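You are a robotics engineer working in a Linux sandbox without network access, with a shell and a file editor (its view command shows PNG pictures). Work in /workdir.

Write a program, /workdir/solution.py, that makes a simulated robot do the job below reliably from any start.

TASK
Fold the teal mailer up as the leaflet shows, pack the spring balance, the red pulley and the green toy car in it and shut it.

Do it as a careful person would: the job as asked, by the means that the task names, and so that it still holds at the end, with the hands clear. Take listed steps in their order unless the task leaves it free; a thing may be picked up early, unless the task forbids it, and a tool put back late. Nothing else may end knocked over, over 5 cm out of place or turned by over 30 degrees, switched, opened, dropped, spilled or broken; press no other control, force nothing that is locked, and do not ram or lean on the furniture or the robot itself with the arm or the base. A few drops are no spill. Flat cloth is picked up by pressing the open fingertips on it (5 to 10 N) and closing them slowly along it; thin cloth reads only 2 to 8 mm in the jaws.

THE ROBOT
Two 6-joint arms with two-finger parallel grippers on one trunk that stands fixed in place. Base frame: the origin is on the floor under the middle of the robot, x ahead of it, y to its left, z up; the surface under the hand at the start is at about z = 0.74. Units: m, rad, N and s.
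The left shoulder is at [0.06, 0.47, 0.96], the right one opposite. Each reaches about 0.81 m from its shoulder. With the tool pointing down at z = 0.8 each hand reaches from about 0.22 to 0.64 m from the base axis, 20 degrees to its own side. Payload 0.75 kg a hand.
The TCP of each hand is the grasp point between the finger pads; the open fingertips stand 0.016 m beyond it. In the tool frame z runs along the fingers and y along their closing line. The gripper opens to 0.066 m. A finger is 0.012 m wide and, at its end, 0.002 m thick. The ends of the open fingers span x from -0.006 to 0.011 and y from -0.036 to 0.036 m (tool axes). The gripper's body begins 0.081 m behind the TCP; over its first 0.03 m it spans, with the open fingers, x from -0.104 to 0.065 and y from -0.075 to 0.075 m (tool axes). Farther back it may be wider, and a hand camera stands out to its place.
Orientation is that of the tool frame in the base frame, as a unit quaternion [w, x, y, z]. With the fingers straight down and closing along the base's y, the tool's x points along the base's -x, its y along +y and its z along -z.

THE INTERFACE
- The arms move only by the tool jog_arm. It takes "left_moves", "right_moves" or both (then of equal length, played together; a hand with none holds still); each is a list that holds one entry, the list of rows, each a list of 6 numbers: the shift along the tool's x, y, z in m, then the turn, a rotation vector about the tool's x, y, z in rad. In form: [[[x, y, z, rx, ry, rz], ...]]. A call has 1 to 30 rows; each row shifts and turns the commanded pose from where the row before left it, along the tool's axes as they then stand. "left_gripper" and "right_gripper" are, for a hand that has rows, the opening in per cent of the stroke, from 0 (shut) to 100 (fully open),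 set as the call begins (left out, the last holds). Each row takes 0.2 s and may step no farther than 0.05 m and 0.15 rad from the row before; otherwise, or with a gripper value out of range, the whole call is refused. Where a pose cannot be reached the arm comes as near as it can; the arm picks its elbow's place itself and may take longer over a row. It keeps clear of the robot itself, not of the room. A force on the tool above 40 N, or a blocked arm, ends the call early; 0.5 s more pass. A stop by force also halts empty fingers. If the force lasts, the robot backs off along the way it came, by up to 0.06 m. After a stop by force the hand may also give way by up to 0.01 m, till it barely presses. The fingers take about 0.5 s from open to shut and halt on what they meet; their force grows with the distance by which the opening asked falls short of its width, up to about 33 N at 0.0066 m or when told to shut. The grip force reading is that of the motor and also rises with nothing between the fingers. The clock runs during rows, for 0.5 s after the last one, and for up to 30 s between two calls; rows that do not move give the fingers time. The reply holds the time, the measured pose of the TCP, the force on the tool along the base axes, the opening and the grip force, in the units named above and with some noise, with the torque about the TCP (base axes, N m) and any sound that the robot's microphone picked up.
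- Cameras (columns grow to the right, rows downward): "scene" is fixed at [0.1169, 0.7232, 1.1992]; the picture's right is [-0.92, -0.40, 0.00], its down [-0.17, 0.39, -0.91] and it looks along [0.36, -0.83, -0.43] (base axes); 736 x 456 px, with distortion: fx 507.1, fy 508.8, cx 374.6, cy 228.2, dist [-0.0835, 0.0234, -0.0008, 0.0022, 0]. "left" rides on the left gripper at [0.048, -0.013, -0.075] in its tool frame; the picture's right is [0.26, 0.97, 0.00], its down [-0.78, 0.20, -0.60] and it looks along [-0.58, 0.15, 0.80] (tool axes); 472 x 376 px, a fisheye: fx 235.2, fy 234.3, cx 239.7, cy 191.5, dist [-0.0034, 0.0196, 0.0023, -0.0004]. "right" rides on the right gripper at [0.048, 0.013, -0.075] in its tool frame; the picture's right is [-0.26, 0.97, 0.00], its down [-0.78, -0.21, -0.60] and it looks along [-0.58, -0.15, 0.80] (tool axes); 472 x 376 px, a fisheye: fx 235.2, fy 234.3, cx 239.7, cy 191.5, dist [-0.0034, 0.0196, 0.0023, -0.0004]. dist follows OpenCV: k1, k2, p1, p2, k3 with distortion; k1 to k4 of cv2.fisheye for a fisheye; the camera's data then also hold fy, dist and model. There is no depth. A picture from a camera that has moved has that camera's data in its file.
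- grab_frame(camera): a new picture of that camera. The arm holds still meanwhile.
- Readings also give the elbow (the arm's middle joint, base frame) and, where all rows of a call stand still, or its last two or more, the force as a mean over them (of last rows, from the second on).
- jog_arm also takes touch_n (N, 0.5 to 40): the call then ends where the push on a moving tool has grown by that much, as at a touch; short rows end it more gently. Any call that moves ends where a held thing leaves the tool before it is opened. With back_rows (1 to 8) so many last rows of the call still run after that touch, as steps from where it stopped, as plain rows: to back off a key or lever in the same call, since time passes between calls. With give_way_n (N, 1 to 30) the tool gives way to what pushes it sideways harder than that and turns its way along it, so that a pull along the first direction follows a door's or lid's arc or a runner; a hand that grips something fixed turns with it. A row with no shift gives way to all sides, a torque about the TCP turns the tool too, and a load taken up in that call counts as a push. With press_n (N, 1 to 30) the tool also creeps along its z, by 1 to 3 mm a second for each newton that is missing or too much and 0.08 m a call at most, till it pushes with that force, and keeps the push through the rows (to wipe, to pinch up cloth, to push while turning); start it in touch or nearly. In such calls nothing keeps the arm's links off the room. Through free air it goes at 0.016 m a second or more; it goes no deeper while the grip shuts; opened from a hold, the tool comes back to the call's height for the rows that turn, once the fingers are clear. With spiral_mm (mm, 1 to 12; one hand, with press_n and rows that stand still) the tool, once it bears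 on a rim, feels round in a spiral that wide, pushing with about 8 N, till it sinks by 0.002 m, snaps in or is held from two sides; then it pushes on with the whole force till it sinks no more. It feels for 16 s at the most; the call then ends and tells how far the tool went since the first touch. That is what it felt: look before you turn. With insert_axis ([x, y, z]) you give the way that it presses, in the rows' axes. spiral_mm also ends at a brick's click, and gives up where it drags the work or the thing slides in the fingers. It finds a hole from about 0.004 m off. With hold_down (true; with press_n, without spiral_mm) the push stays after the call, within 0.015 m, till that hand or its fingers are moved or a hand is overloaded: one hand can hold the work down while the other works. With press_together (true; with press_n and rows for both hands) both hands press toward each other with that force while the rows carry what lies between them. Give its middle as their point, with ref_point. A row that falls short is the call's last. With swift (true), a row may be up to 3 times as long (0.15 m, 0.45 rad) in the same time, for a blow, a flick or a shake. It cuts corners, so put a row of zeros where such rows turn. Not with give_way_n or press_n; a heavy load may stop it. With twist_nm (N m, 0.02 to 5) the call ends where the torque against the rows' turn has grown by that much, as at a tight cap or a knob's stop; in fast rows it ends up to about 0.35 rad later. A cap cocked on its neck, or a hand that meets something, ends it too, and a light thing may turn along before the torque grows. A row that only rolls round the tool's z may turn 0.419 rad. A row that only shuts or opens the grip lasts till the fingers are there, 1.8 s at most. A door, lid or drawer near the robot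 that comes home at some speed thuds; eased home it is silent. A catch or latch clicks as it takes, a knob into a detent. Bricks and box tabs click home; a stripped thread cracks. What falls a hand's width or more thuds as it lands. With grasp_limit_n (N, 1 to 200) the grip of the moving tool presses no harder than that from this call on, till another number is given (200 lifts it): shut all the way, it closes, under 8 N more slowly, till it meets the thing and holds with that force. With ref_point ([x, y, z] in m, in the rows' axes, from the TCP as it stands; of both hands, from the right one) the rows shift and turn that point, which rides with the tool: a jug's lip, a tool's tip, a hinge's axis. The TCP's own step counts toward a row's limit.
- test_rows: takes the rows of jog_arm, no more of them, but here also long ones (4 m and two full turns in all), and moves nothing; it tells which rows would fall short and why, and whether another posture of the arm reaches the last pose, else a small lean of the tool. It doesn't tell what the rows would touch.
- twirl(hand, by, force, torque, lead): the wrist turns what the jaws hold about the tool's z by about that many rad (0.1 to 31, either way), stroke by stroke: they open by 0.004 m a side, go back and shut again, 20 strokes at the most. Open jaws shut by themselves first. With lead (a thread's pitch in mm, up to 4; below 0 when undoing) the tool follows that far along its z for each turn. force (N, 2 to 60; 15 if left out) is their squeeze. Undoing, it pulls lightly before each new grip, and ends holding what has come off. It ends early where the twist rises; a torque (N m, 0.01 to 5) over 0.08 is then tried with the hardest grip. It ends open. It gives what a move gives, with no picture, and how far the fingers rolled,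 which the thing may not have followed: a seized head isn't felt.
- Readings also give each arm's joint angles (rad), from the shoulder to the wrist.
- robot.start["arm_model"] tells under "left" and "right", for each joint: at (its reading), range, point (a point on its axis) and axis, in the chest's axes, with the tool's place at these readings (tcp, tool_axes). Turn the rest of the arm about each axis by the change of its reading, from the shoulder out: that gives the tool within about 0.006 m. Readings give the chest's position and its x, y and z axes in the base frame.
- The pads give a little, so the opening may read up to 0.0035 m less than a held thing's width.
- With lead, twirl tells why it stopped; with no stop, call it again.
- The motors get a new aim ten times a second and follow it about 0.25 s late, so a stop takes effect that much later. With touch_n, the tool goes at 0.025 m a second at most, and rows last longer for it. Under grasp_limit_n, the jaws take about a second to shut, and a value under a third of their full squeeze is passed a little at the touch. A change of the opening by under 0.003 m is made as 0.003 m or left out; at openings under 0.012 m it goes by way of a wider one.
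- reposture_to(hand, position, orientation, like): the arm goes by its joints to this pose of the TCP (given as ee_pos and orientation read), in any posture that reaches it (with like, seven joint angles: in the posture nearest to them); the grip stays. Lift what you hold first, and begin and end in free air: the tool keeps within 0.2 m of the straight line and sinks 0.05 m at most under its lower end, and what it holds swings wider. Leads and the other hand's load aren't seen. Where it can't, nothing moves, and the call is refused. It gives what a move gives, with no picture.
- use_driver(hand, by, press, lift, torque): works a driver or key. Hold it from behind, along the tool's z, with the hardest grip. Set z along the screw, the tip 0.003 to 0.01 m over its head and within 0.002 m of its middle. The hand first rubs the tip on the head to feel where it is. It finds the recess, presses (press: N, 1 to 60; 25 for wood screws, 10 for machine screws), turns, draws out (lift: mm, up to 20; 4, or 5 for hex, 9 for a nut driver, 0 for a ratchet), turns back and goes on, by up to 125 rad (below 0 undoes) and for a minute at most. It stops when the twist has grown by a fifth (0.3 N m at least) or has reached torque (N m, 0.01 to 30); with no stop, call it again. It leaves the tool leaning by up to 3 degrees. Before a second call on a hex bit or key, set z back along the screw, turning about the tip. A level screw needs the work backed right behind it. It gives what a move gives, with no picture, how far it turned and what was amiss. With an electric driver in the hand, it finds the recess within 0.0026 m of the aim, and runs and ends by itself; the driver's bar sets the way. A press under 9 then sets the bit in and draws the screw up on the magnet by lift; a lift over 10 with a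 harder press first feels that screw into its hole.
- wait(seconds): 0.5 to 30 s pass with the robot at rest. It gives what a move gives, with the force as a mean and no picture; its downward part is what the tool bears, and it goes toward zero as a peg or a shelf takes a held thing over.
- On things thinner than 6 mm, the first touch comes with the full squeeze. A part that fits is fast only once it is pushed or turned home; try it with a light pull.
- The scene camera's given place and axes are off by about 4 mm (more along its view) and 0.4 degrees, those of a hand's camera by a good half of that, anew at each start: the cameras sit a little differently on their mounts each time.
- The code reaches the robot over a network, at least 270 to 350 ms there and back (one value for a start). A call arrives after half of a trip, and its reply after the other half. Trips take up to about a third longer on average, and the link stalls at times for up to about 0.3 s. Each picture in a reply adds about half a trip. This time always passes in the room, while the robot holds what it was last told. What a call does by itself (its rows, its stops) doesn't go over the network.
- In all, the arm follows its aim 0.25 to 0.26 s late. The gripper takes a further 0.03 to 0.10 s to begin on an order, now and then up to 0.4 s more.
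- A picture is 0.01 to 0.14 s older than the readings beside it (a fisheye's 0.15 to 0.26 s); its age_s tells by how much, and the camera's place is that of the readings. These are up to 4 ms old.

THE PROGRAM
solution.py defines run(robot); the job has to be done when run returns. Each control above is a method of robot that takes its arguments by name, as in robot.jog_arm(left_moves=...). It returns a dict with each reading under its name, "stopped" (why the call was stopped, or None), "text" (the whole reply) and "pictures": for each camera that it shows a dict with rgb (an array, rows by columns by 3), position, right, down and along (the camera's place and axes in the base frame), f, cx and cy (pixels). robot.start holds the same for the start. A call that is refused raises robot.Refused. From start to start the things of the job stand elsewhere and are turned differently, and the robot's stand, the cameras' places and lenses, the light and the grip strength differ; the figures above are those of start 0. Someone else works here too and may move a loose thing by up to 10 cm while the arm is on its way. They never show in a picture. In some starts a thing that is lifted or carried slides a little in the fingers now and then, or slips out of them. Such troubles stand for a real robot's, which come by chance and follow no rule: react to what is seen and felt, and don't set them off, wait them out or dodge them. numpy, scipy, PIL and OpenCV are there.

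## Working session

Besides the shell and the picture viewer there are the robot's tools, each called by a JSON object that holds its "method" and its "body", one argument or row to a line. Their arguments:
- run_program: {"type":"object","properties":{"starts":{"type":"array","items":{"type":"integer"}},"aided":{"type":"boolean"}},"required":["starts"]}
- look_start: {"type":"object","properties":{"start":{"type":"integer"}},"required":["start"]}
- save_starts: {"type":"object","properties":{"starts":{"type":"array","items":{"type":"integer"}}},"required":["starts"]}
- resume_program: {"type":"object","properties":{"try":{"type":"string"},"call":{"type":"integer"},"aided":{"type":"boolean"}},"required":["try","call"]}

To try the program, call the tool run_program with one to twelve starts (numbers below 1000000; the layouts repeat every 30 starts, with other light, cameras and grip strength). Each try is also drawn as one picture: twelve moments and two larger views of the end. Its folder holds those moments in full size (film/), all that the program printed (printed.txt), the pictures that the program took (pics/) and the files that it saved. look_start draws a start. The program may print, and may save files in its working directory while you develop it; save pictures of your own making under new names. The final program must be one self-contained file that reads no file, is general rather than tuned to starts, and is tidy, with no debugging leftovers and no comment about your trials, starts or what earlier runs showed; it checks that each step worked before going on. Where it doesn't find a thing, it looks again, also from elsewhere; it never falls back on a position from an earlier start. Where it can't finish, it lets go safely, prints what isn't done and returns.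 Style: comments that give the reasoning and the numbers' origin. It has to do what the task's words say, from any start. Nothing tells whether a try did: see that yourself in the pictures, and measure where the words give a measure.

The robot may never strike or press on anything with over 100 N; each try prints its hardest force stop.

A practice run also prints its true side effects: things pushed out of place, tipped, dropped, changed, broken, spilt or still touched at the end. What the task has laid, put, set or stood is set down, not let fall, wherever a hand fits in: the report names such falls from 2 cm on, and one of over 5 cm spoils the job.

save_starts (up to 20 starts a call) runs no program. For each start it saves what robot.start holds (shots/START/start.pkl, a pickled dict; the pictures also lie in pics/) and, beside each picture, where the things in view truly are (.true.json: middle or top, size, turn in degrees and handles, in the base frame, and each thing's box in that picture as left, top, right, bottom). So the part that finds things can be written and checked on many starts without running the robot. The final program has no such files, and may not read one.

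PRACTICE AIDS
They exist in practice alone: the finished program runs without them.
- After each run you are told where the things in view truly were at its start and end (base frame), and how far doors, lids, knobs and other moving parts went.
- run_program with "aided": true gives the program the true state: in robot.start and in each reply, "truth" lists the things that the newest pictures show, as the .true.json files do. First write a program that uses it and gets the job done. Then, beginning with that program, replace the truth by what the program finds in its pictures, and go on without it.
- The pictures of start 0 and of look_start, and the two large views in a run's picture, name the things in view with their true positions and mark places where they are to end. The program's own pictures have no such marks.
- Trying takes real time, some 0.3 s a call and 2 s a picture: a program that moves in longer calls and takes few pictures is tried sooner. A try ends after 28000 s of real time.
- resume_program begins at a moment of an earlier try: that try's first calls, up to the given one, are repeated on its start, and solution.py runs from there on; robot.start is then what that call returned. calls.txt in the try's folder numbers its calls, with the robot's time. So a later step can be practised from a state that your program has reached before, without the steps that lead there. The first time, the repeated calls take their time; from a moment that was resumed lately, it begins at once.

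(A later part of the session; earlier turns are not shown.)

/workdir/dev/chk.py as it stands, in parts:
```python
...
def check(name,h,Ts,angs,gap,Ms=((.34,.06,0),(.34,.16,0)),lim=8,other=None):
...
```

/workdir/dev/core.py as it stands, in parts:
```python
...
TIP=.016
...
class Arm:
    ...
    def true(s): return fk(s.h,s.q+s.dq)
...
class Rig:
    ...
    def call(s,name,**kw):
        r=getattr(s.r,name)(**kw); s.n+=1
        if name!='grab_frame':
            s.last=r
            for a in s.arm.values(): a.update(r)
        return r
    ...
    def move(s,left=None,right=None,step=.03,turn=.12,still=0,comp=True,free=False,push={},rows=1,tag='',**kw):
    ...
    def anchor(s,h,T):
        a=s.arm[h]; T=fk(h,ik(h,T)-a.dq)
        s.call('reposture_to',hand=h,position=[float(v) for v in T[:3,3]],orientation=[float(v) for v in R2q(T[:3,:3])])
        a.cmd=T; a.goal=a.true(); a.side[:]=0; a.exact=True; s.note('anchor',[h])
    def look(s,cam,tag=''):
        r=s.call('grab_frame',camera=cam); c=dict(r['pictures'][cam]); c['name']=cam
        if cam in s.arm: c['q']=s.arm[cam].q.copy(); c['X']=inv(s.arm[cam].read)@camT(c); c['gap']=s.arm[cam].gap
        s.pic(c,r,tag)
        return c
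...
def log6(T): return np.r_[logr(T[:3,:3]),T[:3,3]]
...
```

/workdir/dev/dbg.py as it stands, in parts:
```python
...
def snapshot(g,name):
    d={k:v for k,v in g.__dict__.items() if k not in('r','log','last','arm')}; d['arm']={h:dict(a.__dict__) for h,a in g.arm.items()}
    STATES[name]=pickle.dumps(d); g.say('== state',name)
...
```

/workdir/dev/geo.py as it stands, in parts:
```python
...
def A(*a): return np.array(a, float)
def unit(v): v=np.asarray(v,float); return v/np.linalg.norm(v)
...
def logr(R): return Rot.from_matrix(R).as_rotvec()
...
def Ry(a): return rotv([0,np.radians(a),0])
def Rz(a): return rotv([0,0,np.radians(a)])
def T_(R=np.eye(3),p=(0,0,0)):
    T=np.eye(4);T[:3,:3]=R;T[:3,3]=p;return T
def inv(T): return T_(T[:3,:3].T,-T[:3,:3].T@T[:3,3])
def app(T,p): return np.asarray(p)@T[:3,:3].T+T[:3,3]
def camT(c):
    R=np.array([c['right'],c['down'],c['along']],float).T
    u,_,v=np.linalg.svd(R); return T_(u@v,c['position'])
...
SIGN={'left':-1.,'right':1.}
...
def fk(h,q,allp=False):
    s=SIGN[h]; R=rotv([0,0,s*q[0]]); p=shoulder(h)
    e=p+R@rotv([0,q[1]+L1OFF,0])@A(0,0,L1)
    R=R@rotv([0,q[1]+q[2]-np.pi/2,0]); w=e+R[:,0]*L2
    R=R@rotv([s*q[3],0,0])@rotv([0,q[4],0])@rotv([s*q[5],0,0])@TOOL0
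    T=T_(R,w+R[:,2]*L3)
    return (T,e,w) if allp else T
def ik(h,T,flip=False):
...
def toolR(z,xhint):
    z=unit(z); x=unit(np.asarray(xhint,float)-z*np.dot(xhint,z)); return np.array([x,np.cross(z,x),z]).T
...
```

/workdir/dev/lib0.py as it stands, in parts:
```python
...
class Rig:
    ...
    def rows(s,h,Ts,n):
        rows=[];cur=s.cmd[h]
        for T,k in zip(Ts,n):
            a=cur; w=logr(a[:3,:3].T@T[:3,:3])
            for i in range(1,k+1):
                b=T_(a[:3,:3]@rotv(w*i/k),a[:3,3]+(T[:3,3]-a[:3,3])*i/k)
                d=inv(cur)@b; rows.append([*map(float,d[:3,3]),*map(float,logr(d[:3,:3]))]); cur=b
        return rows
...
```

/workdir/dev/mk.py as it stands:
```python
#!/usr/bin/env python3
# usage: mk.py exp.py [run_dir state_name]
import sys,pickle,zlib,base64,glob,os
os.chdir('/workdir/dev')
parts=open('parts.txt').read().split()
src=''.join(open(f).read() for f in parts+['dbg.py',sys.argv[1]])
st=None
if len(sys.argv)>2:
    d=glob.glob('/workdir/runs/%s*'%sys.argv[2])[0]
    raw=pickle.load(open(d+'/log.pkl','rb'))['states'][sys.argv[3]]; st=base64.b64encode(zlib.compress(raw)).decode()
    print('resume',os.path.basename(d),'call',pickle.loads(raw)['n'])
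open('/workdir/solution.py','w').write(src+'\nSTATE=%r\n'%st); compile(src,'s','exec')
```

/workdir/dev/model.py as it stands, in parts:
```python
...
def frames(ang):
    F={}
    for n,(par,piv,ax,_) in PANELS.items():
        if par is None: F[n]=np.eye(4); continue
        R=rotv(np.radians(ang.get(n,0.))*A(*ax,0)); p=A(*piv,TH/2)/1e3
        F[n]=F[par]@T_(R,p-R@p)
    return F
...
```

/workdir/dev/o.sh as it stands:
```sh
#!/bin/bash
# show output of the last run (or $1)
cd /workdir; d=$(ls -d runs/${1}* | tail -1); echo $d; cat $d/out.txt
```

View /workdir/dev/z.png

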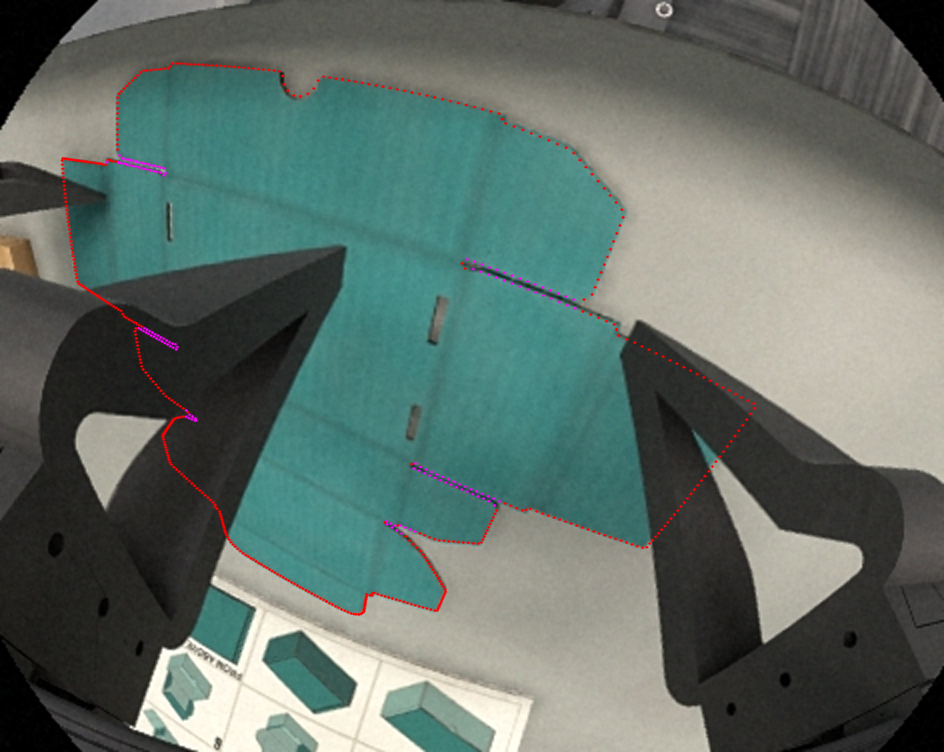

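```bash
cd /workdir; cat > dev/ex.py <<'E'
MIR=np.diag([1.,-1,1,1])
MID=A(.0025,0,TIP)
OTHER={'left':'right','right':'left'}
def cs(a): return np.cos(np.radians(a)),np.sin(np.radians(a))
def aim(az,el,x=(0,0,-1)): return toolR(-(Rz(az)@Ry(-el)@A(1,0,0)),x)
def Q(R,p,at=MID): return T_(R,A(*p)/1e3-R@A(*at))
def off(T,u=0,v=0,z=0): return T_(p=A(u,v,z)/1e3)@T
def own(h,T): return T if h=='left' else MIR@T@MIR
def steps(a,b,d): return np.linspace(a,b,int(abs(a-b)/d)+2)[1:]
def probe(g,h,Ts):
    cur=g.arm[h].cmd; rows=[]
    for b in Ts: d=inv(cur)@b; cur=b; rows.append([float(v) for v in(*d[:3,3],*logr(d[:3,:3]))])
    r=g.r.test_rows(**{h+'_moves':[rows]}); g.n+=1
    return r['text']
class Hand:
    """one hand, addressed in the mailer's frame and mirrored for the right one"""
    def __init__(s,g,h): s.g=g; s.h=h; s.a=g.arm[h]; s.s=-SIGN[h]; s.n='L' if h=='left' else 'R'
    def world(s,T): return s.g.M@own(s.h,T)
    def local(s,T): return own(s.h,inv(s.g.M)@T)
    def goal(s): return s.local(s.a.goal)
    def point(s,at): s.a.at=A(*at)*[1,s.s,1]
    def pos(s): return app(inv(s.g.M)@s.a.true(),s.a.at)*[1e3,1e3*s.s,1e3]
    def force(s): return s.g.M[:3,:3].T@s.a.force*[1,s.s,1]
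    def go(s,T=None,push=None,gap=None,tag='_',**kw):
        Ts=[s.a.goal] if T is None else [s.world(t) for t in(T if isinstance(T,list) else [T])]
        if gap is not None: kw[s.h+'_gripper']=float(np.clip(gap/.66,0,100))
        if push is not None: kw['push']={s.h:s.g.M[:3,:3]@(A(*push)*[1,s.s,1])}
        ok=s.g.move(**{s.h:Ts},tag=tag,**kw)
        if not ok and getattr(s.g,'held',None) and s.g.held[0]!=s.h:
            h,T,F=s.g.held; s.g.arm[h].push=np.zeros(3); s.g.move(**{h:T},push={h:(0,0,-F)},rows=2,tag='repress')
        return ok
    def travel(s,T,gap=None,**kw):
        a,b=ik(s.h,s.a.goal),ik(s.h,s.world(T)); s.a.push=np.zeros(3)
        return s.go([s.local(fk(s.h,a+(b-a)*t)) for t in steps(0,1,.1/(abs(b-a).max()+1e-6))],gap=gap,step=.045,turn=.14,free=True,**kw)
    def settle(s): s.g.settle(s.h)
    def by(s,u=0,v=0,z=0,**kw): return s.go(off(s.goal(),u,v,z),**kw)
    def hold(s,R,p,gap,F=15,high=70):
        at=A(.0025-.0065*np.sign(R[2,0])*(abs(R[2,0])>.1),0,TIP); s.point(at)
        s.travel(Q(R,(*p,high),at),gap); s.go(Q(R,(*p,12),at),free=True); s.settle()
        s.go(Q(R,(*p,3),at),step=.004); s.go(push=(0,0,-F),rows=3,still=1,tag='hold'); s.g.held=(s.h,s.a.goal,F)
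    def unhold(s,up=80):
        s.g.held=None; s.go(push=(0,0,0),rows=2); T=s.goal(); s.go(off(T,*(T[:3,2]*up/T[2,2])))
def hold_base(H): H.hold(aim(100,62,(0,0,1)),(-18,13),0,high=90)
def lift_edge(H,u,v0,r,top=40,tilt=15,F=8,anchor=(0,-150)):
    c,n=cs(tilt); R=np.array([(-1,0,0),(0,c,-n),(0,-n,-c)]).T; at=A(.0025,.033,TIP); H.point(at)
    d=unit(A(anchor[0]-u,anchor[1]-v0-r,0))*F
    pt=lambda rr,th=0,dz=0:Q(R,(u,v0+rr*cs(th)[0],.6+dz+rr*cs(th)[1]),at)
    H.travel(pt(r+6,0,70),66); H.go(pt(r+6,0,8),free=True); H.settle()
    H.go(pt(r+6,0,-1),step=.003,push=(0,0,-2),tag='touch')
    H.go(pt(r-2,0,-1),rows=3,still=1,push=d+(0,0,-2),tag='side'); e=np.clip(H.pos()[1]-v0-r,-6,0); v0+=e
    H.go(pt(r,0,6),rows=4,push=d,tag='up')
    H.go([pt(r,t) for t in steps(np.degrees(6/r),top,np.degrees(3/r))],push=d*.8,tag='arc')
    H.go(pt(r+2,top),rows=2,push=(0,0,0)); H.go(pt(r+22,top*.7),tag='off')
def ear_pose(w,th,el,r=36,d=10):
    """pinch on the left ear of wall w (+1 back) at wall angle th; the ear bends into the tool's plane"""
    z=aim(90,el)[:,2]; wall='back' if w>0 else 'front'; n='bearL' if w>0 else 'fearL'
    zw=frames({wall:th})[wall][:3,:3].T@z; a=np.degrees(np.arctan2(-zw[2],-zw[1]))
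    F=frames({wall:th,n:a})[n]; y=F[:3,2]; R=np.array([np.cross(y,z),y,z]).T
    if (R[:,0]@F[:3,0]>0)!=(w>0): R=R*[-1,-1,1]
    return Q(R,app(F,A(w*(54+r),85+d,1.5)/1e3)*1e3)
def wall_path(w,a,b): return [ear_pose(w,t,np.interp(t,(0,50,130),(42,35,35))) for t in steps(a,b,4)]
def raise_wall(H,w):
    lift_edge(H,78*w,85,49); H.point(MID); T=ear_pose(w,0,42,33,28)
    H.by(z=70); H.travel(off(T,0,45,70),45); H.go(off(T,0,30,0),free=True); H.settle()
    H.go(T,step=.006,tag='scoop'); H.go(gap=10,still=2)
    H.go(ear_pose(w,0,42),step=.006,tag='deep'); H.go(gap=0,still=2,tag='pinch')
    if H.a.gap<.001: raise RuntimeError('no ear')
    for a,b,F in((0,40,2.5),(40,90,2.5),(90,143,2)): H.go(wall_path(w,a,b),push=(-F*w,0,0),tag='raise%d'%b)
    H.go(wall_path(w,143,84),push=(0,0,0)); H.go(gap=53,still=2); H.by(v=60,tag='out')
def ear_push(w,a,th=80,d=36,r=24,gap=7):
    wall='back' if w>0 else 'front'; n='bearL' if w>0 else 'fearL'
    p=app(frames({wall:th,n:a})[n],A(w*(54+r),85+d,1.5-gap)/1e3)*1e3
    az=np.interp(a,(0,90,170),(75,90,105) if w>0 else (92,85,70))
    return Q(aim(az,37)@Rz(-90) if w>0 else aim(az,40)@Rz(180),p)
def fold_ear(H,w,top=170):
    H.point(MID); E=lambda a:ear_push(w,a)
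    H.travel(off(E(-30),0,50,40),0); H.go(E(-30),free=True); H.settle()
    for a,b in((-30,90),(90,140),(140,top)): H.go([E(t) for t in steps(a,b,9)],tag='ear%d'%b)
    H.go([E(t) for t in steps(top,75,10)]); H.by(0,60,50,tag='earback')
def straddle(th,el,R=42,vo=89.7):
    """inner fingertip on the inner wall th degrees under the level, outer one on the outer wall"""
    c,n=cs(th); p=A(0,81.4-R*c-1.5*n,60.6-R*n+1.5*c); Rt=aim(90,el,(1,0,0)) ; gap=(vo-p[1])/cs(el)[1]
    return Q(Rt,p+A(0,cs(el)[1],-cs(el)[0])*gap/2),gap
def outer_push(th,el=30,r=45,gap=0):
    c,n=cs(th); return Q(aim(90,el,(1,0,0)),A(0,88.2+r*c+3.5*n,1.5+r*n-3.5*c)+A(0,-cs(el)[1],cs(el)[0])*gap/2)
E
cat >> dev/dbg.py <<'E'
def truth_M(tr):
    T={t['name']:t for t in tr}; a=[(0,0)]; b=[T['teal mailer']['centre'][:2]]; y=[]
    for n,p,ax in(('front wall',(-54,0),90),('back wall',(54,0),-90),('left outer wall',(0,88.2),0),('right outer wall',(0,-88.2),180)):
        t=T.get('teal mailer '+n)
        if t: a.append(p); b.append(t['pivot'][:2]); y.append((np.degrees(np.arctan2(t['axis'][1],t['axis'][0]))-ax+180)%360-180)
    R=Rz(np.mean(y+[T['teal mailer']['yaw']+90])); return T_(R,[*(np.mean(b,0)-R[:2,:2]@np.mean(a,0)/1e3),.74])
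def cheat(g,cam='scene'):
    r=g.call('grab_frame',camera=cam); c=dict(r['pictures'][cam]); c['name']=cam
    if cam in g.arm: c['q']=g.arm[cam].q.copy(); c['X']=inv(g.arm[cam].read)@camT(c); c['gap']=g.arm[cam].gap
    Mt=truth_M(r['truth'])
    if not hasattr(g,'D'): g.D=g.M@inv(Mt)
    M=g.D@Mt; d=log6(inv(g.M)@M); g.M=M; g.pic(c,r,'moved %.1f %.1f %.1fdeg'%(d[3]*1e3,d[4]*1e3,np.degrees(d[2])))
E
cat > dev/c.py <<'E'
exec(open('/workdir/dev/chk.py').read())
ang=dict(back=82,front=82,bearL=85,bearR=85,fearL=85,fearR=85)
R=aim(100,62,(0,0,1)); HB=Q(R,(-18,13,3)); print(R[:,0])
check('holdL','left',[HB,off(HB,z=40),off(HB,z=90)],ang,0)
check('holdR','right',[own('right',HB)],ang,0)
for th,el in((-60,30),(-30,45),(0,60),(25,65),(45,70),(70,82),(90,90)):
    T,gp=straddle(th,el); a=dict(ang,outerL=90,topL=(th+90)/2,innerL=(th+90)/2)
    check('str %d gap %.0f'%(th,gp),'left',[T],a,gp,other=(own('right',HB),0)); check('   R','right',[own('right',T)],{},gp,lim=-99,Ms=((.34,.1,0),))
check('outer','left',[outer_push(t) for t in(20,40,60,90)],[dict(ang,outerL=t) for t in(20,40,60,90)],0)
for w in(1,-1):
    L=range(-30,171,20); check('ear','left',[ear_push(w,a) for a in L],[dict(ang,**{'bearL' if w>0 else 'fearL':a}) for a in L],0,other=(own('right',HB),0))
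E
python3 dev/c.py | grep -v y0.16
```

```text
[ 0.15 -0.87  0.47]
holdL: tip+/table 2@0 tip+/base 0@0 fing+/base 7@0 fing+/front 7@0 tip-/table 2@0 tip-/base 0@0 fing-/base 7@0
   y0.06 elbow 1.94..1.96 q3 0.5..0.9 q4 0.29..0.47 roll 1.8..2.2
holdR: tip+/table 2@0 tip+/base 0@0 fing+/base 7@0 tip-/table 2@0 tip-/base 0@0 fing-/base 7@0 fing-/front 7@0
   y0.06 elbow 1.49..1.49 q3 0.4..0.4 q4 0.43..0.43 roll 2.5..2.5
str -60 gap 56: tip+/innerL 0@0 fing+/innerL 4@0 tip-/fearL 8@0 tip-/bearL 3@0 tip-/outerL 0@0
   y0.06 elbow 2.23..2.23 q3 1.8..1.8 q4 0.90..0.90 roll 2.0..2.0
   R: 
   y0.10 elbow 1.82..1.82 q3 1.9..1.9 q4 0.66..0.66 roll 2.3..2.3
str -30 gap 62: tip+/innerL 0@0 fing+/innerL 5@0 tip-/fearL 6@0 tip-/bearL 2@0 tip-/outerL 0@0 fish/wingL 5@0
   y0.06 elbow 2.15..2.15 q3 1.5..1.5 q4 0.63..0.63 roll 2.4..2.4
   R: 
   y0.10 elbow 1.67..1.67 q3 1.3..1.3 q4 0.48..0.48 roll 2.9..2.9
str 0 gap 58: tip+/innerL 0@0 fing+/innerL 6@0 tip-/fearL 5@0 tip-/bearL 1@0 tip-/outerL 0@0 fing-/fearL 7@0 fing-/bearL 6@0 fing-/outerL 7@0 fish/wingL 4@0
   y0.06 elbow 2.04..2.04 q3 0.9..0.9 q4 0.50..0.50 roll 3.1..3.1 LIMIT
   R: 
   y0.10 elbow 1.47..1.47 q3 0.5..0.5 q4 0.58..0.58 roll -2.6..-2.6
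str 25 gap 52: tip+/innerL 0@0 fing+/innerL 6@0 tip-/fearL 4@0 tip-/bearL 0@0 tip-/outerL 0@0 fing-/fearL 5@0 fing-/bearL 5@0 fing-/outerL 6@0 fish/lid 7@0 fish/wingL 2@0
   y0.06 elbow 2.00..2.00 q3 0.7..0.7 q4 0.49..0.49 roll -3.0..-3.0 LIMIT
   R: 
   y0.10 elbow 1.41..1.41 q3 0.4..0.4 q4 0.65..0.65 roll -2.4..-2.4
str 45 gap 42: tip+/innerL 0@0 fing+/innerL 5@0 tip-/fearL 3@0 tip-/bearL 0@0 tip-/outerL 0@0 fing-/fearL 4@0 fing-/bearL 4@0 fing-/outerL 5@0 fish/lid 4@0 fish/wingL 2@0
   y0.06 elbow 1.96..1.96 q3 0.5..0.5 q4 0.51..0.51 roll -2.8..-2.8
   R: 
   y0.10 elbow 1.34..1.34 q3 0.3..0.3 q4 0.73..0.73 roll -2.3..-2.3
str 70 gap 24: tip+/innerL 0@0 fing+/innerL 3@0 tip-/fearL 2@0 tip-/bearL 0@0 tip-/outerL 0@0 fing-/fearL 2@0 fing-/bearL 2@0 fing-/outerL 3@0 rail/other 5@0 fish/lid 3@0 fish/wingL 2@0
   y0.06 elbow 1.84..1.84 q3 0.2..0.2 q4 0.67..0.67 roll -2.4..-2.4
   R: 
   y0.10 elbow 1.13..1.13 q3 0.1..0.1 q4 1.00..1.00 roll -2.2..-2.2
str 90 gap 10: tip+/bearL 8@0 tip+/outerL 7@0 tip+/innerL 0@0 fing+/outerL 8@0 fing+/topL 5@0 fing+/innerL 1@0 tip-/fearL 2@0 tip-/bearL 0@0 tip-/outerL 0@0 tip-/innerL 7@0 fing-/fearL 1@0 fing-/bearL 0@0 fing-/outerL 1@0 fing-/topL 5@0 fing-/innerL 8@0 rail/other -4@0 fish/lid 3@0 fish/wingL 3@0
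   y0.06 elbow 1.76..1.76 q3 0.0..0.0 q4 0.81..0.81 roll -2.3..-2.3
   R: 
   y0.10 elbow 0.98..0.98 q3 0.0..0.0 q4 1.20..1.20 roll -2.1..-2.1
outer: tip+/outerL 0@0 tip+/topL 1@1 fing+/outerL 0@0 fing+/topL 0@0 fing+/innerL 0@1 tip-/outerL 1@0 tip-/topL 2@0 fing-/outerL 1@0 fing-/topL 0@0 fing-/innerL 0@0 rail/table -6@0 tip+/innerL 7@2 tip+/fearL 8@3 tip+/bearL 3@3 tip-/bearL 3@3
   y0.06 elbow 2.24..2.27 q3 1.8..1.8 q4 0.94..1.00 roll 1.8..1.9
ear: tip+/bearL 0@0 fing+/bearL 0@0 tip-/bearL 0@0 fing-/bearL 0@0 tip+/back 8@10 fing+/back 6@10 tip-/back 7@10 fing-/back 6@10 fing-/lid 5@10 fing-/wingL 4@10 wrist/wingL 4@10
   y0.06 elbow 1.75..2.16 q3 1.2..2.1 q4 0.65..1.03 roll -1.1..-0.8
ear: tip+/fearL 0@8 fing+/fearL 0@0 tip-/fearL 0@0 fing-/fearL 0@0 rail/shelf 3@0 rail/wingL 2@9 tip+/front 7@10 fing+/front 7@10
   y0.06 elbow 2.07..2.52 q3 1.4..2.1 q4 0.78..0.85 roll 0.1..0.6
```

```bash
cd /workdir; python3 - <<'E'
s=open('dev/ex.py').read()
s=s[:s.index('def straddle')]
s=s.replace("def hold_base(H): H.hold(aim(100,62,(0,0,1)),(-18,13),0,high=90)","HOLD_R=aim(100,62,(0,0,1))@Rz(-40)\ndef hold_base(H): H.hold(HOLD_R,(-15,13),0,high=90)")
s+='''
def low_finger(v,z,el=42,gap=66):
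    return Q(aim(90,el,(-1,0,0)),A(0,v,z)+A(0,-cs(el)[1],cs(el)[0])*gap/2)
def outer_push(th,r=50):
    c,n=cs(th); return low_finger(88.2+r*c+1.5*n,1.5+r*n-1.5*c)
def straddle(v,z,gap): return Q(aim(180,80,(1,0,0)),(0,v+gap/2,z))
CURL=[(165,66),(145,80),(125,88),(105,86),(88,78),(75,68),(66,58)]
ROLL=[(62,52,52),(47,44,43),(52,32,38),(66,22,24),(77,19,13)]
def raise_side(H):
    lift_edge(H,0,151,61,anchor=(0,0)); H.point(MID)
    H.by(z=40); H.travel(low_finger(235,40),66); H.go(low_finger(225,2.5),free=True); H.settle()
    H.go(low_finger(195,2.5),step=.006,tag='scoop'); H.go([low_finger(170,8),low_finger(150,12)],step=.008,tag='under')
    H.go([outer_push(t) for t in steps(15,60,8)],tag='outer60'); H.go([outer_push(t) for t in steps(60,94,8)],push=(0,-2,0),tag='outer94')
    H.go([outer_push(t) for t in steps(94,45,12)],push=(0,0,0)); H.by(0,70,55,tag='left it')
    H.go(low_finger(200,60,42,0),gap=0,still=2)
    H.go([low_finger(v,z,42,0) for v,z in CURL],step=.012,tag='curl')
    H.go([low_finger(v,z,42,0) for v,z in CURL[::-1]]+[low_finger(200,110,42,0)],tag='uncurl')
def roll_side(H):
    H.point(MID); H.travel(straddle(180,150,66),66); H.go(straddle(160,90,66),free=True); H.settle()
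    H.go([straddle(v,z,66) for v,z in CURL[2:]],step=.012,tag='curl')
    for v,z,gap in ROLL: H.go(straddle(v,z,gap),gap=gap,rows=3,tag='roll')
    H.go(straddle(80,19,10),gap=4,rows=3,still=2,tag='home')
'''
open('dev/ex.py','w').write(s)
E
cat > dev/c.py <<'E'
exec(open('/workdir/dev/chk.py').read())
ang=dict(back=82,front=82,bearL=85,bearR=85,fearL=85,fearR=85)
for ro in(-40,40):
  R=aim(100,62,(0,0,1))@Rz(ro); HB=Q(R,(-15,13,3)); print(R[:,0])
  check('holdL','left',[HB,off(HB,z=40),off(HB,z=90)],ang,0)
  check('holdR','right',[own('right',HB)],ang,0)
  check('str','left',[straddle(*r) for r in ROLL],ang,20,other=(own('right',HB),0))
check('str','right',[own('right',straddle(*r)) for r in ROLL],{},20)
check('outer','left',[low_finger(225,2.5)]+[outer_push(t) for t in(20,40,60,90)],[dict(ang,outerL=t) for t in(0,20,40,60,90)],66)
check('outer','right',[own('right',t) for t in[low_finger(225,2.5),outer_push(90)]],{},66,lim=-9)
check('curl','left',[low_finger(v,z,42,0) for v,z in CURL],ang,0)
E
python3 dev/c.py | grep -v y0.16
```

```text
[ 0.75 -0.55  0.36]
holdL: tip+/table 2@0 tip+/base 0@0 fing+/front 6@0 tip-/table 1@0 tip-/base 0@0 fing-/base 6@0 fing-/fearL 8@0
   y0.06 elbow 1.93..1.95 q3 0.5..0.9 q4 0.30..0.48 roll 2.5..2.9
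holdR: tip+/table 1@0 tip+/base 0@0 fing+/base 6@0 fing+/fearR 8@0 tip-/table 2@0 tip-/base 0@0 fing-/front 6@0
   y0.06 elbow 1.48..1.48 q3 0.4..0.4 q4 0.44..0.44 roll -3.1..-3.1 LIMIT
str: tip-/fearL 0@3 tip-/bearL 0@3 fing-/fearL 0@2 rail/other -6@2 fing-/bearL 0@3
   y0.06 elbow 1.81..1.87 q3 -0.2..-0.2 q4 0.66..0.75 roll -2.1..-2.0
[-0.52 -0.78  0.36]
holdL: tip+/table 1@0 tip+/base 0@0 fing+/base 6@0 fing+/front 5@0 tip-/table 2@0 tip-/base 0@0 rail/front 5@0 rail/fearL 6@0
   y0.06 elbow 1.93..1.95 q3 0.5..0.9 q4 0.30..0.48 roll 1.1..1.5
holdR: tip+/table 2@0 tip+/base 0@0 tip-/table 1@0 tip-/base 0@0 fing-/base 6@0 fing-/front 5@0 rail/front 5@0 rail/fearR 6@0
   y0.06 elbow 1.48..1.48 q3 0.4..0.4 q4 0.44..0.44 roll 1.8..1.8
str: rail/other -9@2 tip-/fearL 0@3 tip-/bearL 0@3 fing-/fearL 0@2 fing-/bearL 0@3
   y0.06 elbow 1.81..1.87 q3 -0.2..-0.2 q4 0.66..0.75 roll -2.1..-2.0
str: 
   y0.06 elbow 1.26..1.36 q3 -0.2..-0.2 q4 0.94..1.03 roll -2.0..-2.0
outer: tip+/table 1@0 fing+/table 5@0 tip+/outerL 0@1 tip+/topL 0@1 tip+/innerL 3@1 fing+/outerL 2@1 fing+/topL 0@1 fing+/innerL 0@1 tip+/fearL 4@4
   y0.06 elbow 2.17..2.35 q3 1.5..1.6 q4 0.67..0.83 roll -1.2..-0.8
outer: 
   y0.06 elbow 1.84..2.19 q3 1.5..1.7 q4 0.53..0.70 roll -1.0..-0.4
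curl: 
   y0.06 elbow 2.17..2.33 q3 1.4..1.6 q4 0.67..0.80 roll -0.9..-0.8
```

```bash
cd /workdir; sed -i 's/HOLD_R=aim(100,62,(0,0,1))@Rz(-40)/HOLD_R=aim(100,60,(0,0,1))/; s/H.hold(HOLD_R,(-15,13)/H.hold(HOLD_R,(-17,13)/; s/Q(aim(180,80,(1,0,0)),(0,v+gap\/2,z))/Q(aim(160,82,(1,0,0)),(0,v+gap\/2,z))/' dev/ex.py
cat > dev/e2.py <<'E'
VERB=True
def main(g):
    L,R=Hand(g,'left'),Hand(g,'right'); g.held=('right',g.arm['right'].goal,15); cheat(g)
    raise_wall(L,1); L.by(z=90); cheat(g); g.look('left','b')
    raise_wall(L,-1); L.by(z=60); cheat(g); g.look('left','f'); snapshot(g,'walls')
    R.unhold(); hold_base(R); cheat(g); snapshot(g,'wallsheld')
    fold_ear(L,-1); cheat(g); g.look('left','e'); fold_ear(L,1); cheat(g); g.look('left','e'); snapshot(g,'earsL')
E
dev/mk.py e2.py 018 held
```

```text
resume 018_start23 call 28
```

{"method": "resume_program", "body": {
  "try": "runs/018_start23",
  "call": 28,
  "aided": true
}}

```text
start 23: the program ran to its end; ended at 215 s after 86 calls; force stops 0; side effects: kit box is still touched; picture: runs/023_start23/film.png
truly, at the start (base frame, m): teal mailer middle [0.343, 0.072, 0.741], turned -95.0 degrees; spring balance middle [0.44, -0.339, 0.77], turned 4.0 degrees; teal mailer inside top [0.347, 0.071, 0.743], turned -95.0 degrees; red pulley middle [0.433, -0.269, 0.77], turned 4.0 degrees; green toy car middle [0.442, -0.409, 0.774], turned 4.0 degrees; green car rear left wheel middle [0.419, -0.4, 0.768], turned to 0.0 degrees (shut 0.0, open 360.0); goods board middle [0.437, -0.339, 0.754], turned 4.0 degrees; green car front left wheel middle [0.465, -0.397, 0.768], turned to 0.0 degrees (shut 0.0, open 360.0); teal mailer back wall middle [0.426, 0.064, 0.741], turned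 to -0.0 degrees (shut 90.0, open 0.0); teal mailer right outer wall middle [0.332, -0.046, 0.741], turned to -0.0 degrees (shut 90.0, open 0.0); teal mailer right back ear middle [0.415, -0.044, 0.741], turned to 0.0 degrees (shut 90.0, open 0.0); teal mailer front wall middle [0.26, 0.079, 0.741], turned to 0.0 degrees (shut 90.0, open 0.0); teal mailer right wall top middle [0.329, -0.079, 0.741], turned to 0.0 degrees (shut 90.0, open 0.0); teal mailer right front ear middle [0.251, -0.029, 0.741], turned to -0.0 degrees (shut 90.0, open 0.0); teal mailer right inner wall middle [0.326, -0.111, 0.741], turned to 0.0 degrees (shut 90.0, open 0.0); teal mailer lid middle [0.508, 0.056, 0.741], turned to -0.0 degrees (shut 90.0, open 0.0)
truly, at the end (base frame, m): teal mailer middle [0.341, 0.07, 0.741], turned -95.0 degrees; spring balance middle [0.44, -0.339, 0.77], turned 4.0 degrees; teal mailer inside top [0.345, 0.07, 0.743], turned -95.0 degrees; red pulley middle [0.433, -0.269, 0.77], turned 4.0 degrees; green toy car middle [0.442, -0.409, 0.774], turned 4.0 degrees; teal mailer front wall middle [0.275, 0.076, 0.768], turned to 63.9 degrees (shut 90.0, open 0.0); teal mailer back wall middle [0.413, 0.064, 0.766], turned to 54.2 degrees (shut 90.0, open 0.0); teal mailer left inner wall middle [0.356, 0.253, 0.742], turned to -0.1 degrees (shut 90.0, open 0.0); teal mailer left wall top middle [0.354, 0.221, 0.742], turned to -0.1 degrees (shut 90.0, open 0.0); teal mailer right outer wall middle [0.332, -0.047, 0.742], turned to 0.1 degrees (shut 90.0, open 0.0); teal mailer left back ear middle [0.4, 0.156, 0.778], turned to 77.8 degrees (shut 90.0, open 0.0); teal mailer right front ear middle [0.266, -0.033, 0.767], turned to -1.2 degrees (shut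 90.0, open 0.0); teal mailer left outer wall middle [0.351, 0.188, 0.742], turned to 0.3 degrees (shut 90.0, open 0.0); teal mailer left front ear middle [0.303, 0.164, 0.777], turned to 76.4 degrees (shut 90.0, open 0.0); teal mailer left lid wing middle [0.469, 0.159, 0.832], turned to 0.0 degrees (shut 90.0, open 0.0); teal mailer right back ear middle [0.403, -0.044, 0.764], turned to -1.2 degrees (shut 90.0, open 0.0)
truly, parts that move: green car rear left wheel turns from 0 (shut) to 360 (open) degrees: 0 at the start, 0 to 0 on the way, 0 at the end; green car front left wheel turns from 0 (shut) to 360 (open) degrees: 0 at the start, 0 to 0 on the way, 0 at the end; teal mailer back wall turns from 90 (shut) to 0 (open) degrees: -0 at the start, -0 to 86.8 on the way, 54.2 at the end; teal mailer right outer wall turns from 90 (shut) to 0 (open) degrees: -0 at the start, -3.5 to 2.4 on the way, 0.1 at the end; teal mailer right back ear turns from 90 (shut) to 0 (open) degrees: 0 at the start, -1.4 to 0.3 on the way, -1.2 at the end; teal mailer front wall turns from 90 (shut) to 0 (open) degrees: 0 at the start, 0 to 139.5 on the way, 63.9 at the end; teal mailer right wall top turns from 90 (shut) to 0 (open) degrees: 0 at the start, 0 to 2.5 on the way, 0.2 at the end; teal mailer right front ear turns from 90 (shut) to 0 (open) degrees: -0 at the start, -3.9 to 2 on the way, -1.2 at the end
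```

```bash
cd /workdir; dev/o.sh
```

```text
runs/023_start23
29 pic scene moved 0.0 0.0 -0.0deg M[.344, .073, .742] y-5.0 t0 
32 touch l at[ 77.9 140.9  -0.4] e[-0.1  0.9 -0. ] F[-1  1 10] g65.9 M[.344, .073, .742] y-5.0 t0 
33 side l at[ 79.2 133.2  -0.1] e[1.2 1.2 0.3] F[-3 15  7] g65.9 M[.344, .073, .742] y-5.0 t0 
34 up l at[ 78.3 132.9   7. ] e[ 0.3 -0.4  0.4] F[ 8  7 -3] g65.9 M[.344, .072, .742] y-5.0 t0 bearL:7
35 arc l at[ 79.4 112.2  41.7] e[ 1.4 -9.5  9.6] F[-1  5  3] g65.9 M[.344, .072, .742] y-5.0 t0 bearL:55
37 off l at[ 78.9 150.5  33.3] e[ 0.9  3.6 -0.6] F[ 5 -3 -2] g65.9 M[.344, .072, .742] y-5.0 t0 bearL:25
43 scoop l at[ 87.5 105.4  20.7] e[ 0.5 -0.4  0.4] F[-3  1  2] g45.0 M[.344, .072, .742] y-5.0 t0 bearL:25
45 deep l at[91.1 92.1  7.5] e[ 1.1 -0.3 -0.7] F[-2  2  2] g10.1 M[.344, .072, .742] y-5.0 t0 bearL:33
46 pinch l at[91.  91.3  7.8] e[ 1.  -1.1 -0.4] F[ 5 -3  0] g1.9 M[.344, .072, .742] y-5.0 t0 bearL:41
47 raise40 l at[81.2 94.3 29.3] e[2.7 0.6 0.9] F[ 7 -2 -4] g5.3 M[.341, .073, .748] y-4.0 t4 back:19 bearL:29 fearR:2 outerR:2
48 raise90 l at[52.2 95.8 36.8] e[-1.8  0.8 -0.7] F[ 2  1 -2] g2.1 M[.341, .073, .743] y-4.0 t1 back:86
49 raise143 l at[27.7 93.6 27.6] e[-0.5 -0.1  0.5] F[3 0 4] g2.2 M[.341, .073, .743] y-4.0 t1 bearL:-29 outerR:-3 topR:2
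52 out l at[ 59.7 158.1  37.5] e[2.7 3.1 0.1] F[ 4 -1 -4] g53.4 M[.342, .073, .742] y-4.0 t0 bearL:2
54 pic scene moved -2.3 -0.2 0.7deg M[.342, .073, .742] y-4.0 t0 bearL:2
55 pic left b M[.342, .073, .742] y-4.0 t0 bearL:2
59 touch l at[-79.3 140.5  -0. ] e[-1.3  0.5  0.4] F[-3  5 16] g65.9 M[.342, .073, .742] y-4.0 t0 
60 side l at[-78.8 129.1   0.2] e[-0.8 -2.9  0.6] F[-6 12  8] g65.9 M[.341, .073, .742] y-4.0 t0 
61 up l at[-78.4 129.3   3.1] e[-0.4  0.2 -3.5] F[-1 10 -4] g65.9 M[.341, .072, .742] y-4.0 t0 fearL:3
62 arc l at[-77.8 117.4  34. ] e[ 0.2 -0.2  1.9] F[-5 12  4] g65.9 M[.341, .072, .742] y-4.0 t0 fearL:41
64 off l at[-77.2 141.7  32. ] e[ 0.8 -1.  -1.9] F[ 3 -2 -3] g65.9 M[.341, .072, .742] y-4.0 t0 fearL:16
70 scoop l at[-88.2 106.5  20.3] e[-1.2  0.7  0.1] F[-1  1  2] g45.0 M[.341, .072, .742] y-4.0 t0 fearL:16
72 deep l at[-90.   92.7   6.5] e[-0.   0.3 -1.7] F[-1  2  3] g10.1 M[.341, .072, .742] y-4.0 t0 fearL:28
73 pinch l at[-89.5  89.7   8.8] e[ 0.5 -2.7  0.6] F[-3  1  8] g1.9 M[.342, .072, .742] y-4.0 t0 fearL:40
74 raise40 l at[-84.6  91.2  26.8] e[-6.2 -2.5 -1.6] F[-6  0  3] g5.3 M[.342, .072, .746] y-4.0 t3 fearL:31 front:18 outerR:2
75 raise90 l at[-53.1  96.   36.7] e[ 0.9  1.  -0.8] F[-4  2  3] g1.9 M[.342, .072, .743] y-4.0 t1 bearL:2 front:88
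76 raise143 l at[-30.8  94.6  27.3] e[-2.6  0.9  0.2] F[-8  6  9] g2.2 M[.342, .072, .742] y-5.0 t1 bearL:2 fearL:-27 fearR:-3 front:139 outerR:-2
79 out l at[-56.9 154.   36. ] e[ 0.1 -0.9 -1.4] F[ 2  0 -5] g53.1 M[.343, .072, .742] y-5.0 t0 bearL:2
81 pic scene moved 1.4 -0.9 -0.3deg M[.343, .072, .742] y-5.0 t0 bearL:2
82 pic left f M[.343, .072, .742] y-5.0 t0 bearL:2
82 == state walls
91 hold r at[-16.  -12.1   3.7] e[1.  0.9 0.7] F[ 5 10 16] g0.0 M[.342, .072, .741] y-5.0 t0 back:66 front:73
92 pic scene moved -0.9 -0.9 0.1deg M[.342, .071, .741] y-5.0 t0 back:66 front:73
92 == state wallsheld
97 ear90 l at[-20.1  92.6  29.6] e[ 2.6  0.6 -1.8] F[-3  2  1] g0.0 M[.342, .071, .741] y-5.0 t0 back:66 bearL:2 fearL:85 front:75
98 ear140 l at[-26.5  62.6  29.1] e[ 3.6  0.7 -1. ] F[-3  2  2] g0.0 M[.342, .071, .741] y-5.0 t0 back:66 bearL:2 fearL:126 front:67
99 ear170 l at[-41.6  52.6  26.8] e[ 3.7  1.8 -0.6] F[-2  2  2] g0.0 M[.342, .071, .741] y-5.0 t0 back:66 bearL:2 fearL:148 front:63
101 earback l at[-28.5 161.7  77.5] e[-2.8  0.6 -3.3] F[ 4 -1 -4] g0.0 M[.342, .071, .741] y-5.0 t0 back:66 bearL:2 fearL:76 front:63
102 pic scene moved -0.4 -0.4 0.0deg M[.342, .071, .741] y-5.0 t0 back:66 bearL:2 fearL:76 front:63
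103 pic left e M[.342, .071, .741] y-5.0 t0 back:66 bearL:2 fearL:76 front:63
108 ear90 l at[22.3 96.7 29.5] e[-0.4  4.7 -1.9] F[ 4  0 -4] g0.0 M[.341, .07, .741] y-5.0 t0 back:68 bearL:77 fearL:76 front:63
109 ear140 l at[29.5 64.  28.1] e[-0.6  2.1 -2. ] F[-3  2  1] g0.0 M[.341, .07, .741] y-5.0 t0 back:62 bearL:124 fearL:76 front:63
110 ear170 l at[45.4 51.8 27.7] e[0.2 1.1 0.3] F[-3  3  3] g0.0 M[.341, .07, .741] y-5.0 t0 back:54 bearL:151 fearL:76 front:63
112 earback l at[ 24.3 166.2  77.2] e[-1.4  5.1 -3.7] F[ 4 -1 -2] g0.0 M[.341, .07, .741] y-5.0 t0 back:54 bearL:77 fearL:76 front:63
113 pic scene moved -0.2 -0.6 0.0deg M[.341, .07, .741] y-5.0 t0 back:54 bearL:77 fearL:76 front:63
114 pic left e M[.341, .07, .741] y-5.0 t0 back:54 bearL:77 fearL:76 front:63
114 == state earsL
```

```bash
cd /workdir
python3 - <<'E'
s=open('dev/ex.py').read()
s=s.replace("def fold_ear(H,w,top=170):\n    H.point(MID); E=lambda a:ear_push(w,a)","def fold_ear(H,w,top=175,th=72,dwell=0):\n    H.point(MID); E=lambda a:ear_push(w,a,th,r=np.interp(a,(60,130),(24,13)))")
s=s.replace("    H.go([E(t) for t in steps(top,75,10)])","    if dwell: H.g.call('wait',seconds=dwell); H.go(tag='dwelt')\n    H.go([E(t) for t in steps(top,75,10)])")
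open('dev/ex.py','w').write(s)
E
cat > dev/e2.py <<'E'
VERB=True
def main(g):
    L,R=Hand(g,'left'),Hand(g,'right'); cheat(g)
    fold_ear(L,-1,dwell=25); cheat(g); fold_ear(L,1,th=66); cheat(g); snapshot(g,'earsL')
    raise_side(L); cheat(g); snapshot(g,'raised')
    roll_side(L); cheat(g); g.look('left','home'); snapshot(g,'home')
    L.go(gap=40,still=2); L.by(z=70,tag='away'); cheat(g); g.look('left','away')
E
dev/mk.py e2.py 023 wallsheld
```

```text
resume 023_start23 call 92
```

{"method": "resume_program", "body": {
  "try": "runs/023_start23",
  "call": 92,
  "aided": true
}}

```text
start 23: the program ran to its end; ended at 317 s after 65 calls; force stops 0; side effects: kit box is still touched; kit box left inner is still touched; picture: runs/024_start23/film.png
truly, at the start (base frame, m): teal mailer middle [0.343, 0.072, 0.741], turned -95.0 degrees; spring balance middle [0.44, -0.339, 0.77], turned 4.0 degrees; teal mailer inside top [0.347, 0.071, 0.743], turned -95.0 degrees; red pulley middle [0.433, -0.269, 0.77], turned 4.0 degrees; green toy car middle [0.442, -0.409, 0.774], turned 4.0 degrees; green car rear left wheel middle [0.419, -0.4, 0.768], turned to 0.0 degrees (shut 0.0, open 360.0); goods board middle [0.437, -0.339, 0.754], turned 4.0 degrees; green car front left wheel middle [0.465, -0.397, 0.768], turned to 0.0 degrees (shut 0.0, open 360.0); teal mailer back wall middle [0.426, 0.064, 0.741], turned to -0.0 degrees (shut 90.0, open 0.0); teal mailer right outer wall middle [0.332, -0.046, 0.741], turned to -0.0 degrees (shut 90.0, open 0.0); teal mailer right back ear middle [0.415, -0.044, 0.741], turned to 0.0 degrees (shut 90.0, open 0.0); teal mailer front wall middle [0.26, 0.079, 0.741], turned to 0.0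 degrees (shut 90.0, open 0.0); teal mailer right wall top middle [0.329, -0.079, 0.741], turned to 0.0 degrees (shut 90.0, open 0.0); teal mailer right front ear middle [0.251, -0.029, 0.741], turned to -0.0 degrees (shut 90.0, open 0.0); teal mailer right inner wall middle [0.326, -0.111, 0.741], turned to 0.0 degrees (shut 90.0, open 0.0); teal mailer lid middle [0.508, 0.056, 0.741], turned to -0.0 degrees (shut 90.0, open 0.0)
truly, at the end (base frame, m): teal mailer middle [0.341, 0.069, 0.741], turned -95.0 degrees; spring balance middle [0.44, -0.339, 0.77], turned 4.0 degrees; teal mailer inside top [0.345, 0.069, 0.743], turned -95.0 degrees; red pulley middle [0.433, -0.269, 0.77], turned 4.0 degrees; green toy car middle [0.442, -0.409, 0.774], turned 4.0 degrees; teal mailer left inner wall middle [0.347, 0.146, 0.819], turned to 16.9 degrees (shut 90.0, open 0.0); teal mailer left wall top middle [0.349, 0.172, 0.801], turned to 57.7 degrees (shut 90.0, open 0.0); teal mailer front wall middle [0.271, 0.075, 0.766], turned to 56.9 degrees (shut 90.0, open 0.0); teal mailer left outer wall middle [0.349, 0.166, 0.77], turned to 72.9 degrees (shut 90.0, open 0.0); teal mailer left front ear middle [0.298, 0.154, 0.778], turned to 99.6 degrees (shut 90.0, open 0.0); teal mailer left back ear middle [0.403, 0.15, 0.778], turned to 88.5 degrees (shut 90.0, open 0.0); teal mailer back wall middle [0.415, 0.063, 0.764], turned to 48.1 degrees (shut 90.0, open 0.0); teal mailer right outer wall middle [0.331, -0.048, 0.742], turned to 0.1 degrees (shut 90.0, open 0.0); teal mailer right front ear middle [0.263, -0.033, 0.765], turned to -1.2 degrees (shut 90.0, open 0.0); teal mailer right back ear middle [0.405, -0.045, 0.762], turned to -1.2 degrees (shut 90.0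, open 0.0); teal mailer right wall top middle [0.329, -0.081, 0.742], turned to 0.1 degrees (shut 90.0, open 0.0)
truly, parts that move: green car rear left wheel turns from 0 (shut) to 360 (open) degrees: 0 at the start, 0 to 0 on the way, 0 at the end; green car front left wheel turns from 0 (shut) to 360 (open) degrees: 0 at the start, 0 to 0 on the way, 0 at the end; teal mailer back wall turns from 90 (shut) to 0 (open) degrees: -0 at the start, -0 to 86.8 on the way, 48.1 at the end; teal mailer right outer wall turns from 90 (shut) to 0 (open) degrees: -0 at the start, -3.5 to 2.4 on the way, 0.1 at the end; teal mailer right back ear turns from 90 (shut) to 0 (open) degrees: 0 at the start, -1.4 to 0.3 on the way, -1.2 at the end; teal mailer front wall turns from 90 (shut) to 0 (open) degrees: 0 at the start, 0 to 139.5 on the way, 56.9 at the end; teal mailer right wall top turns from 90 (shut) to 0 (open) degrees: 0 at the start, 0 to 2.5 on the way, 0.1 at the end; teal mailer right front ear turns from 90 (shut) to 0 (open) degrees: -0 at the start, -3.9 to 2 on the way, -1.2 at the end
```

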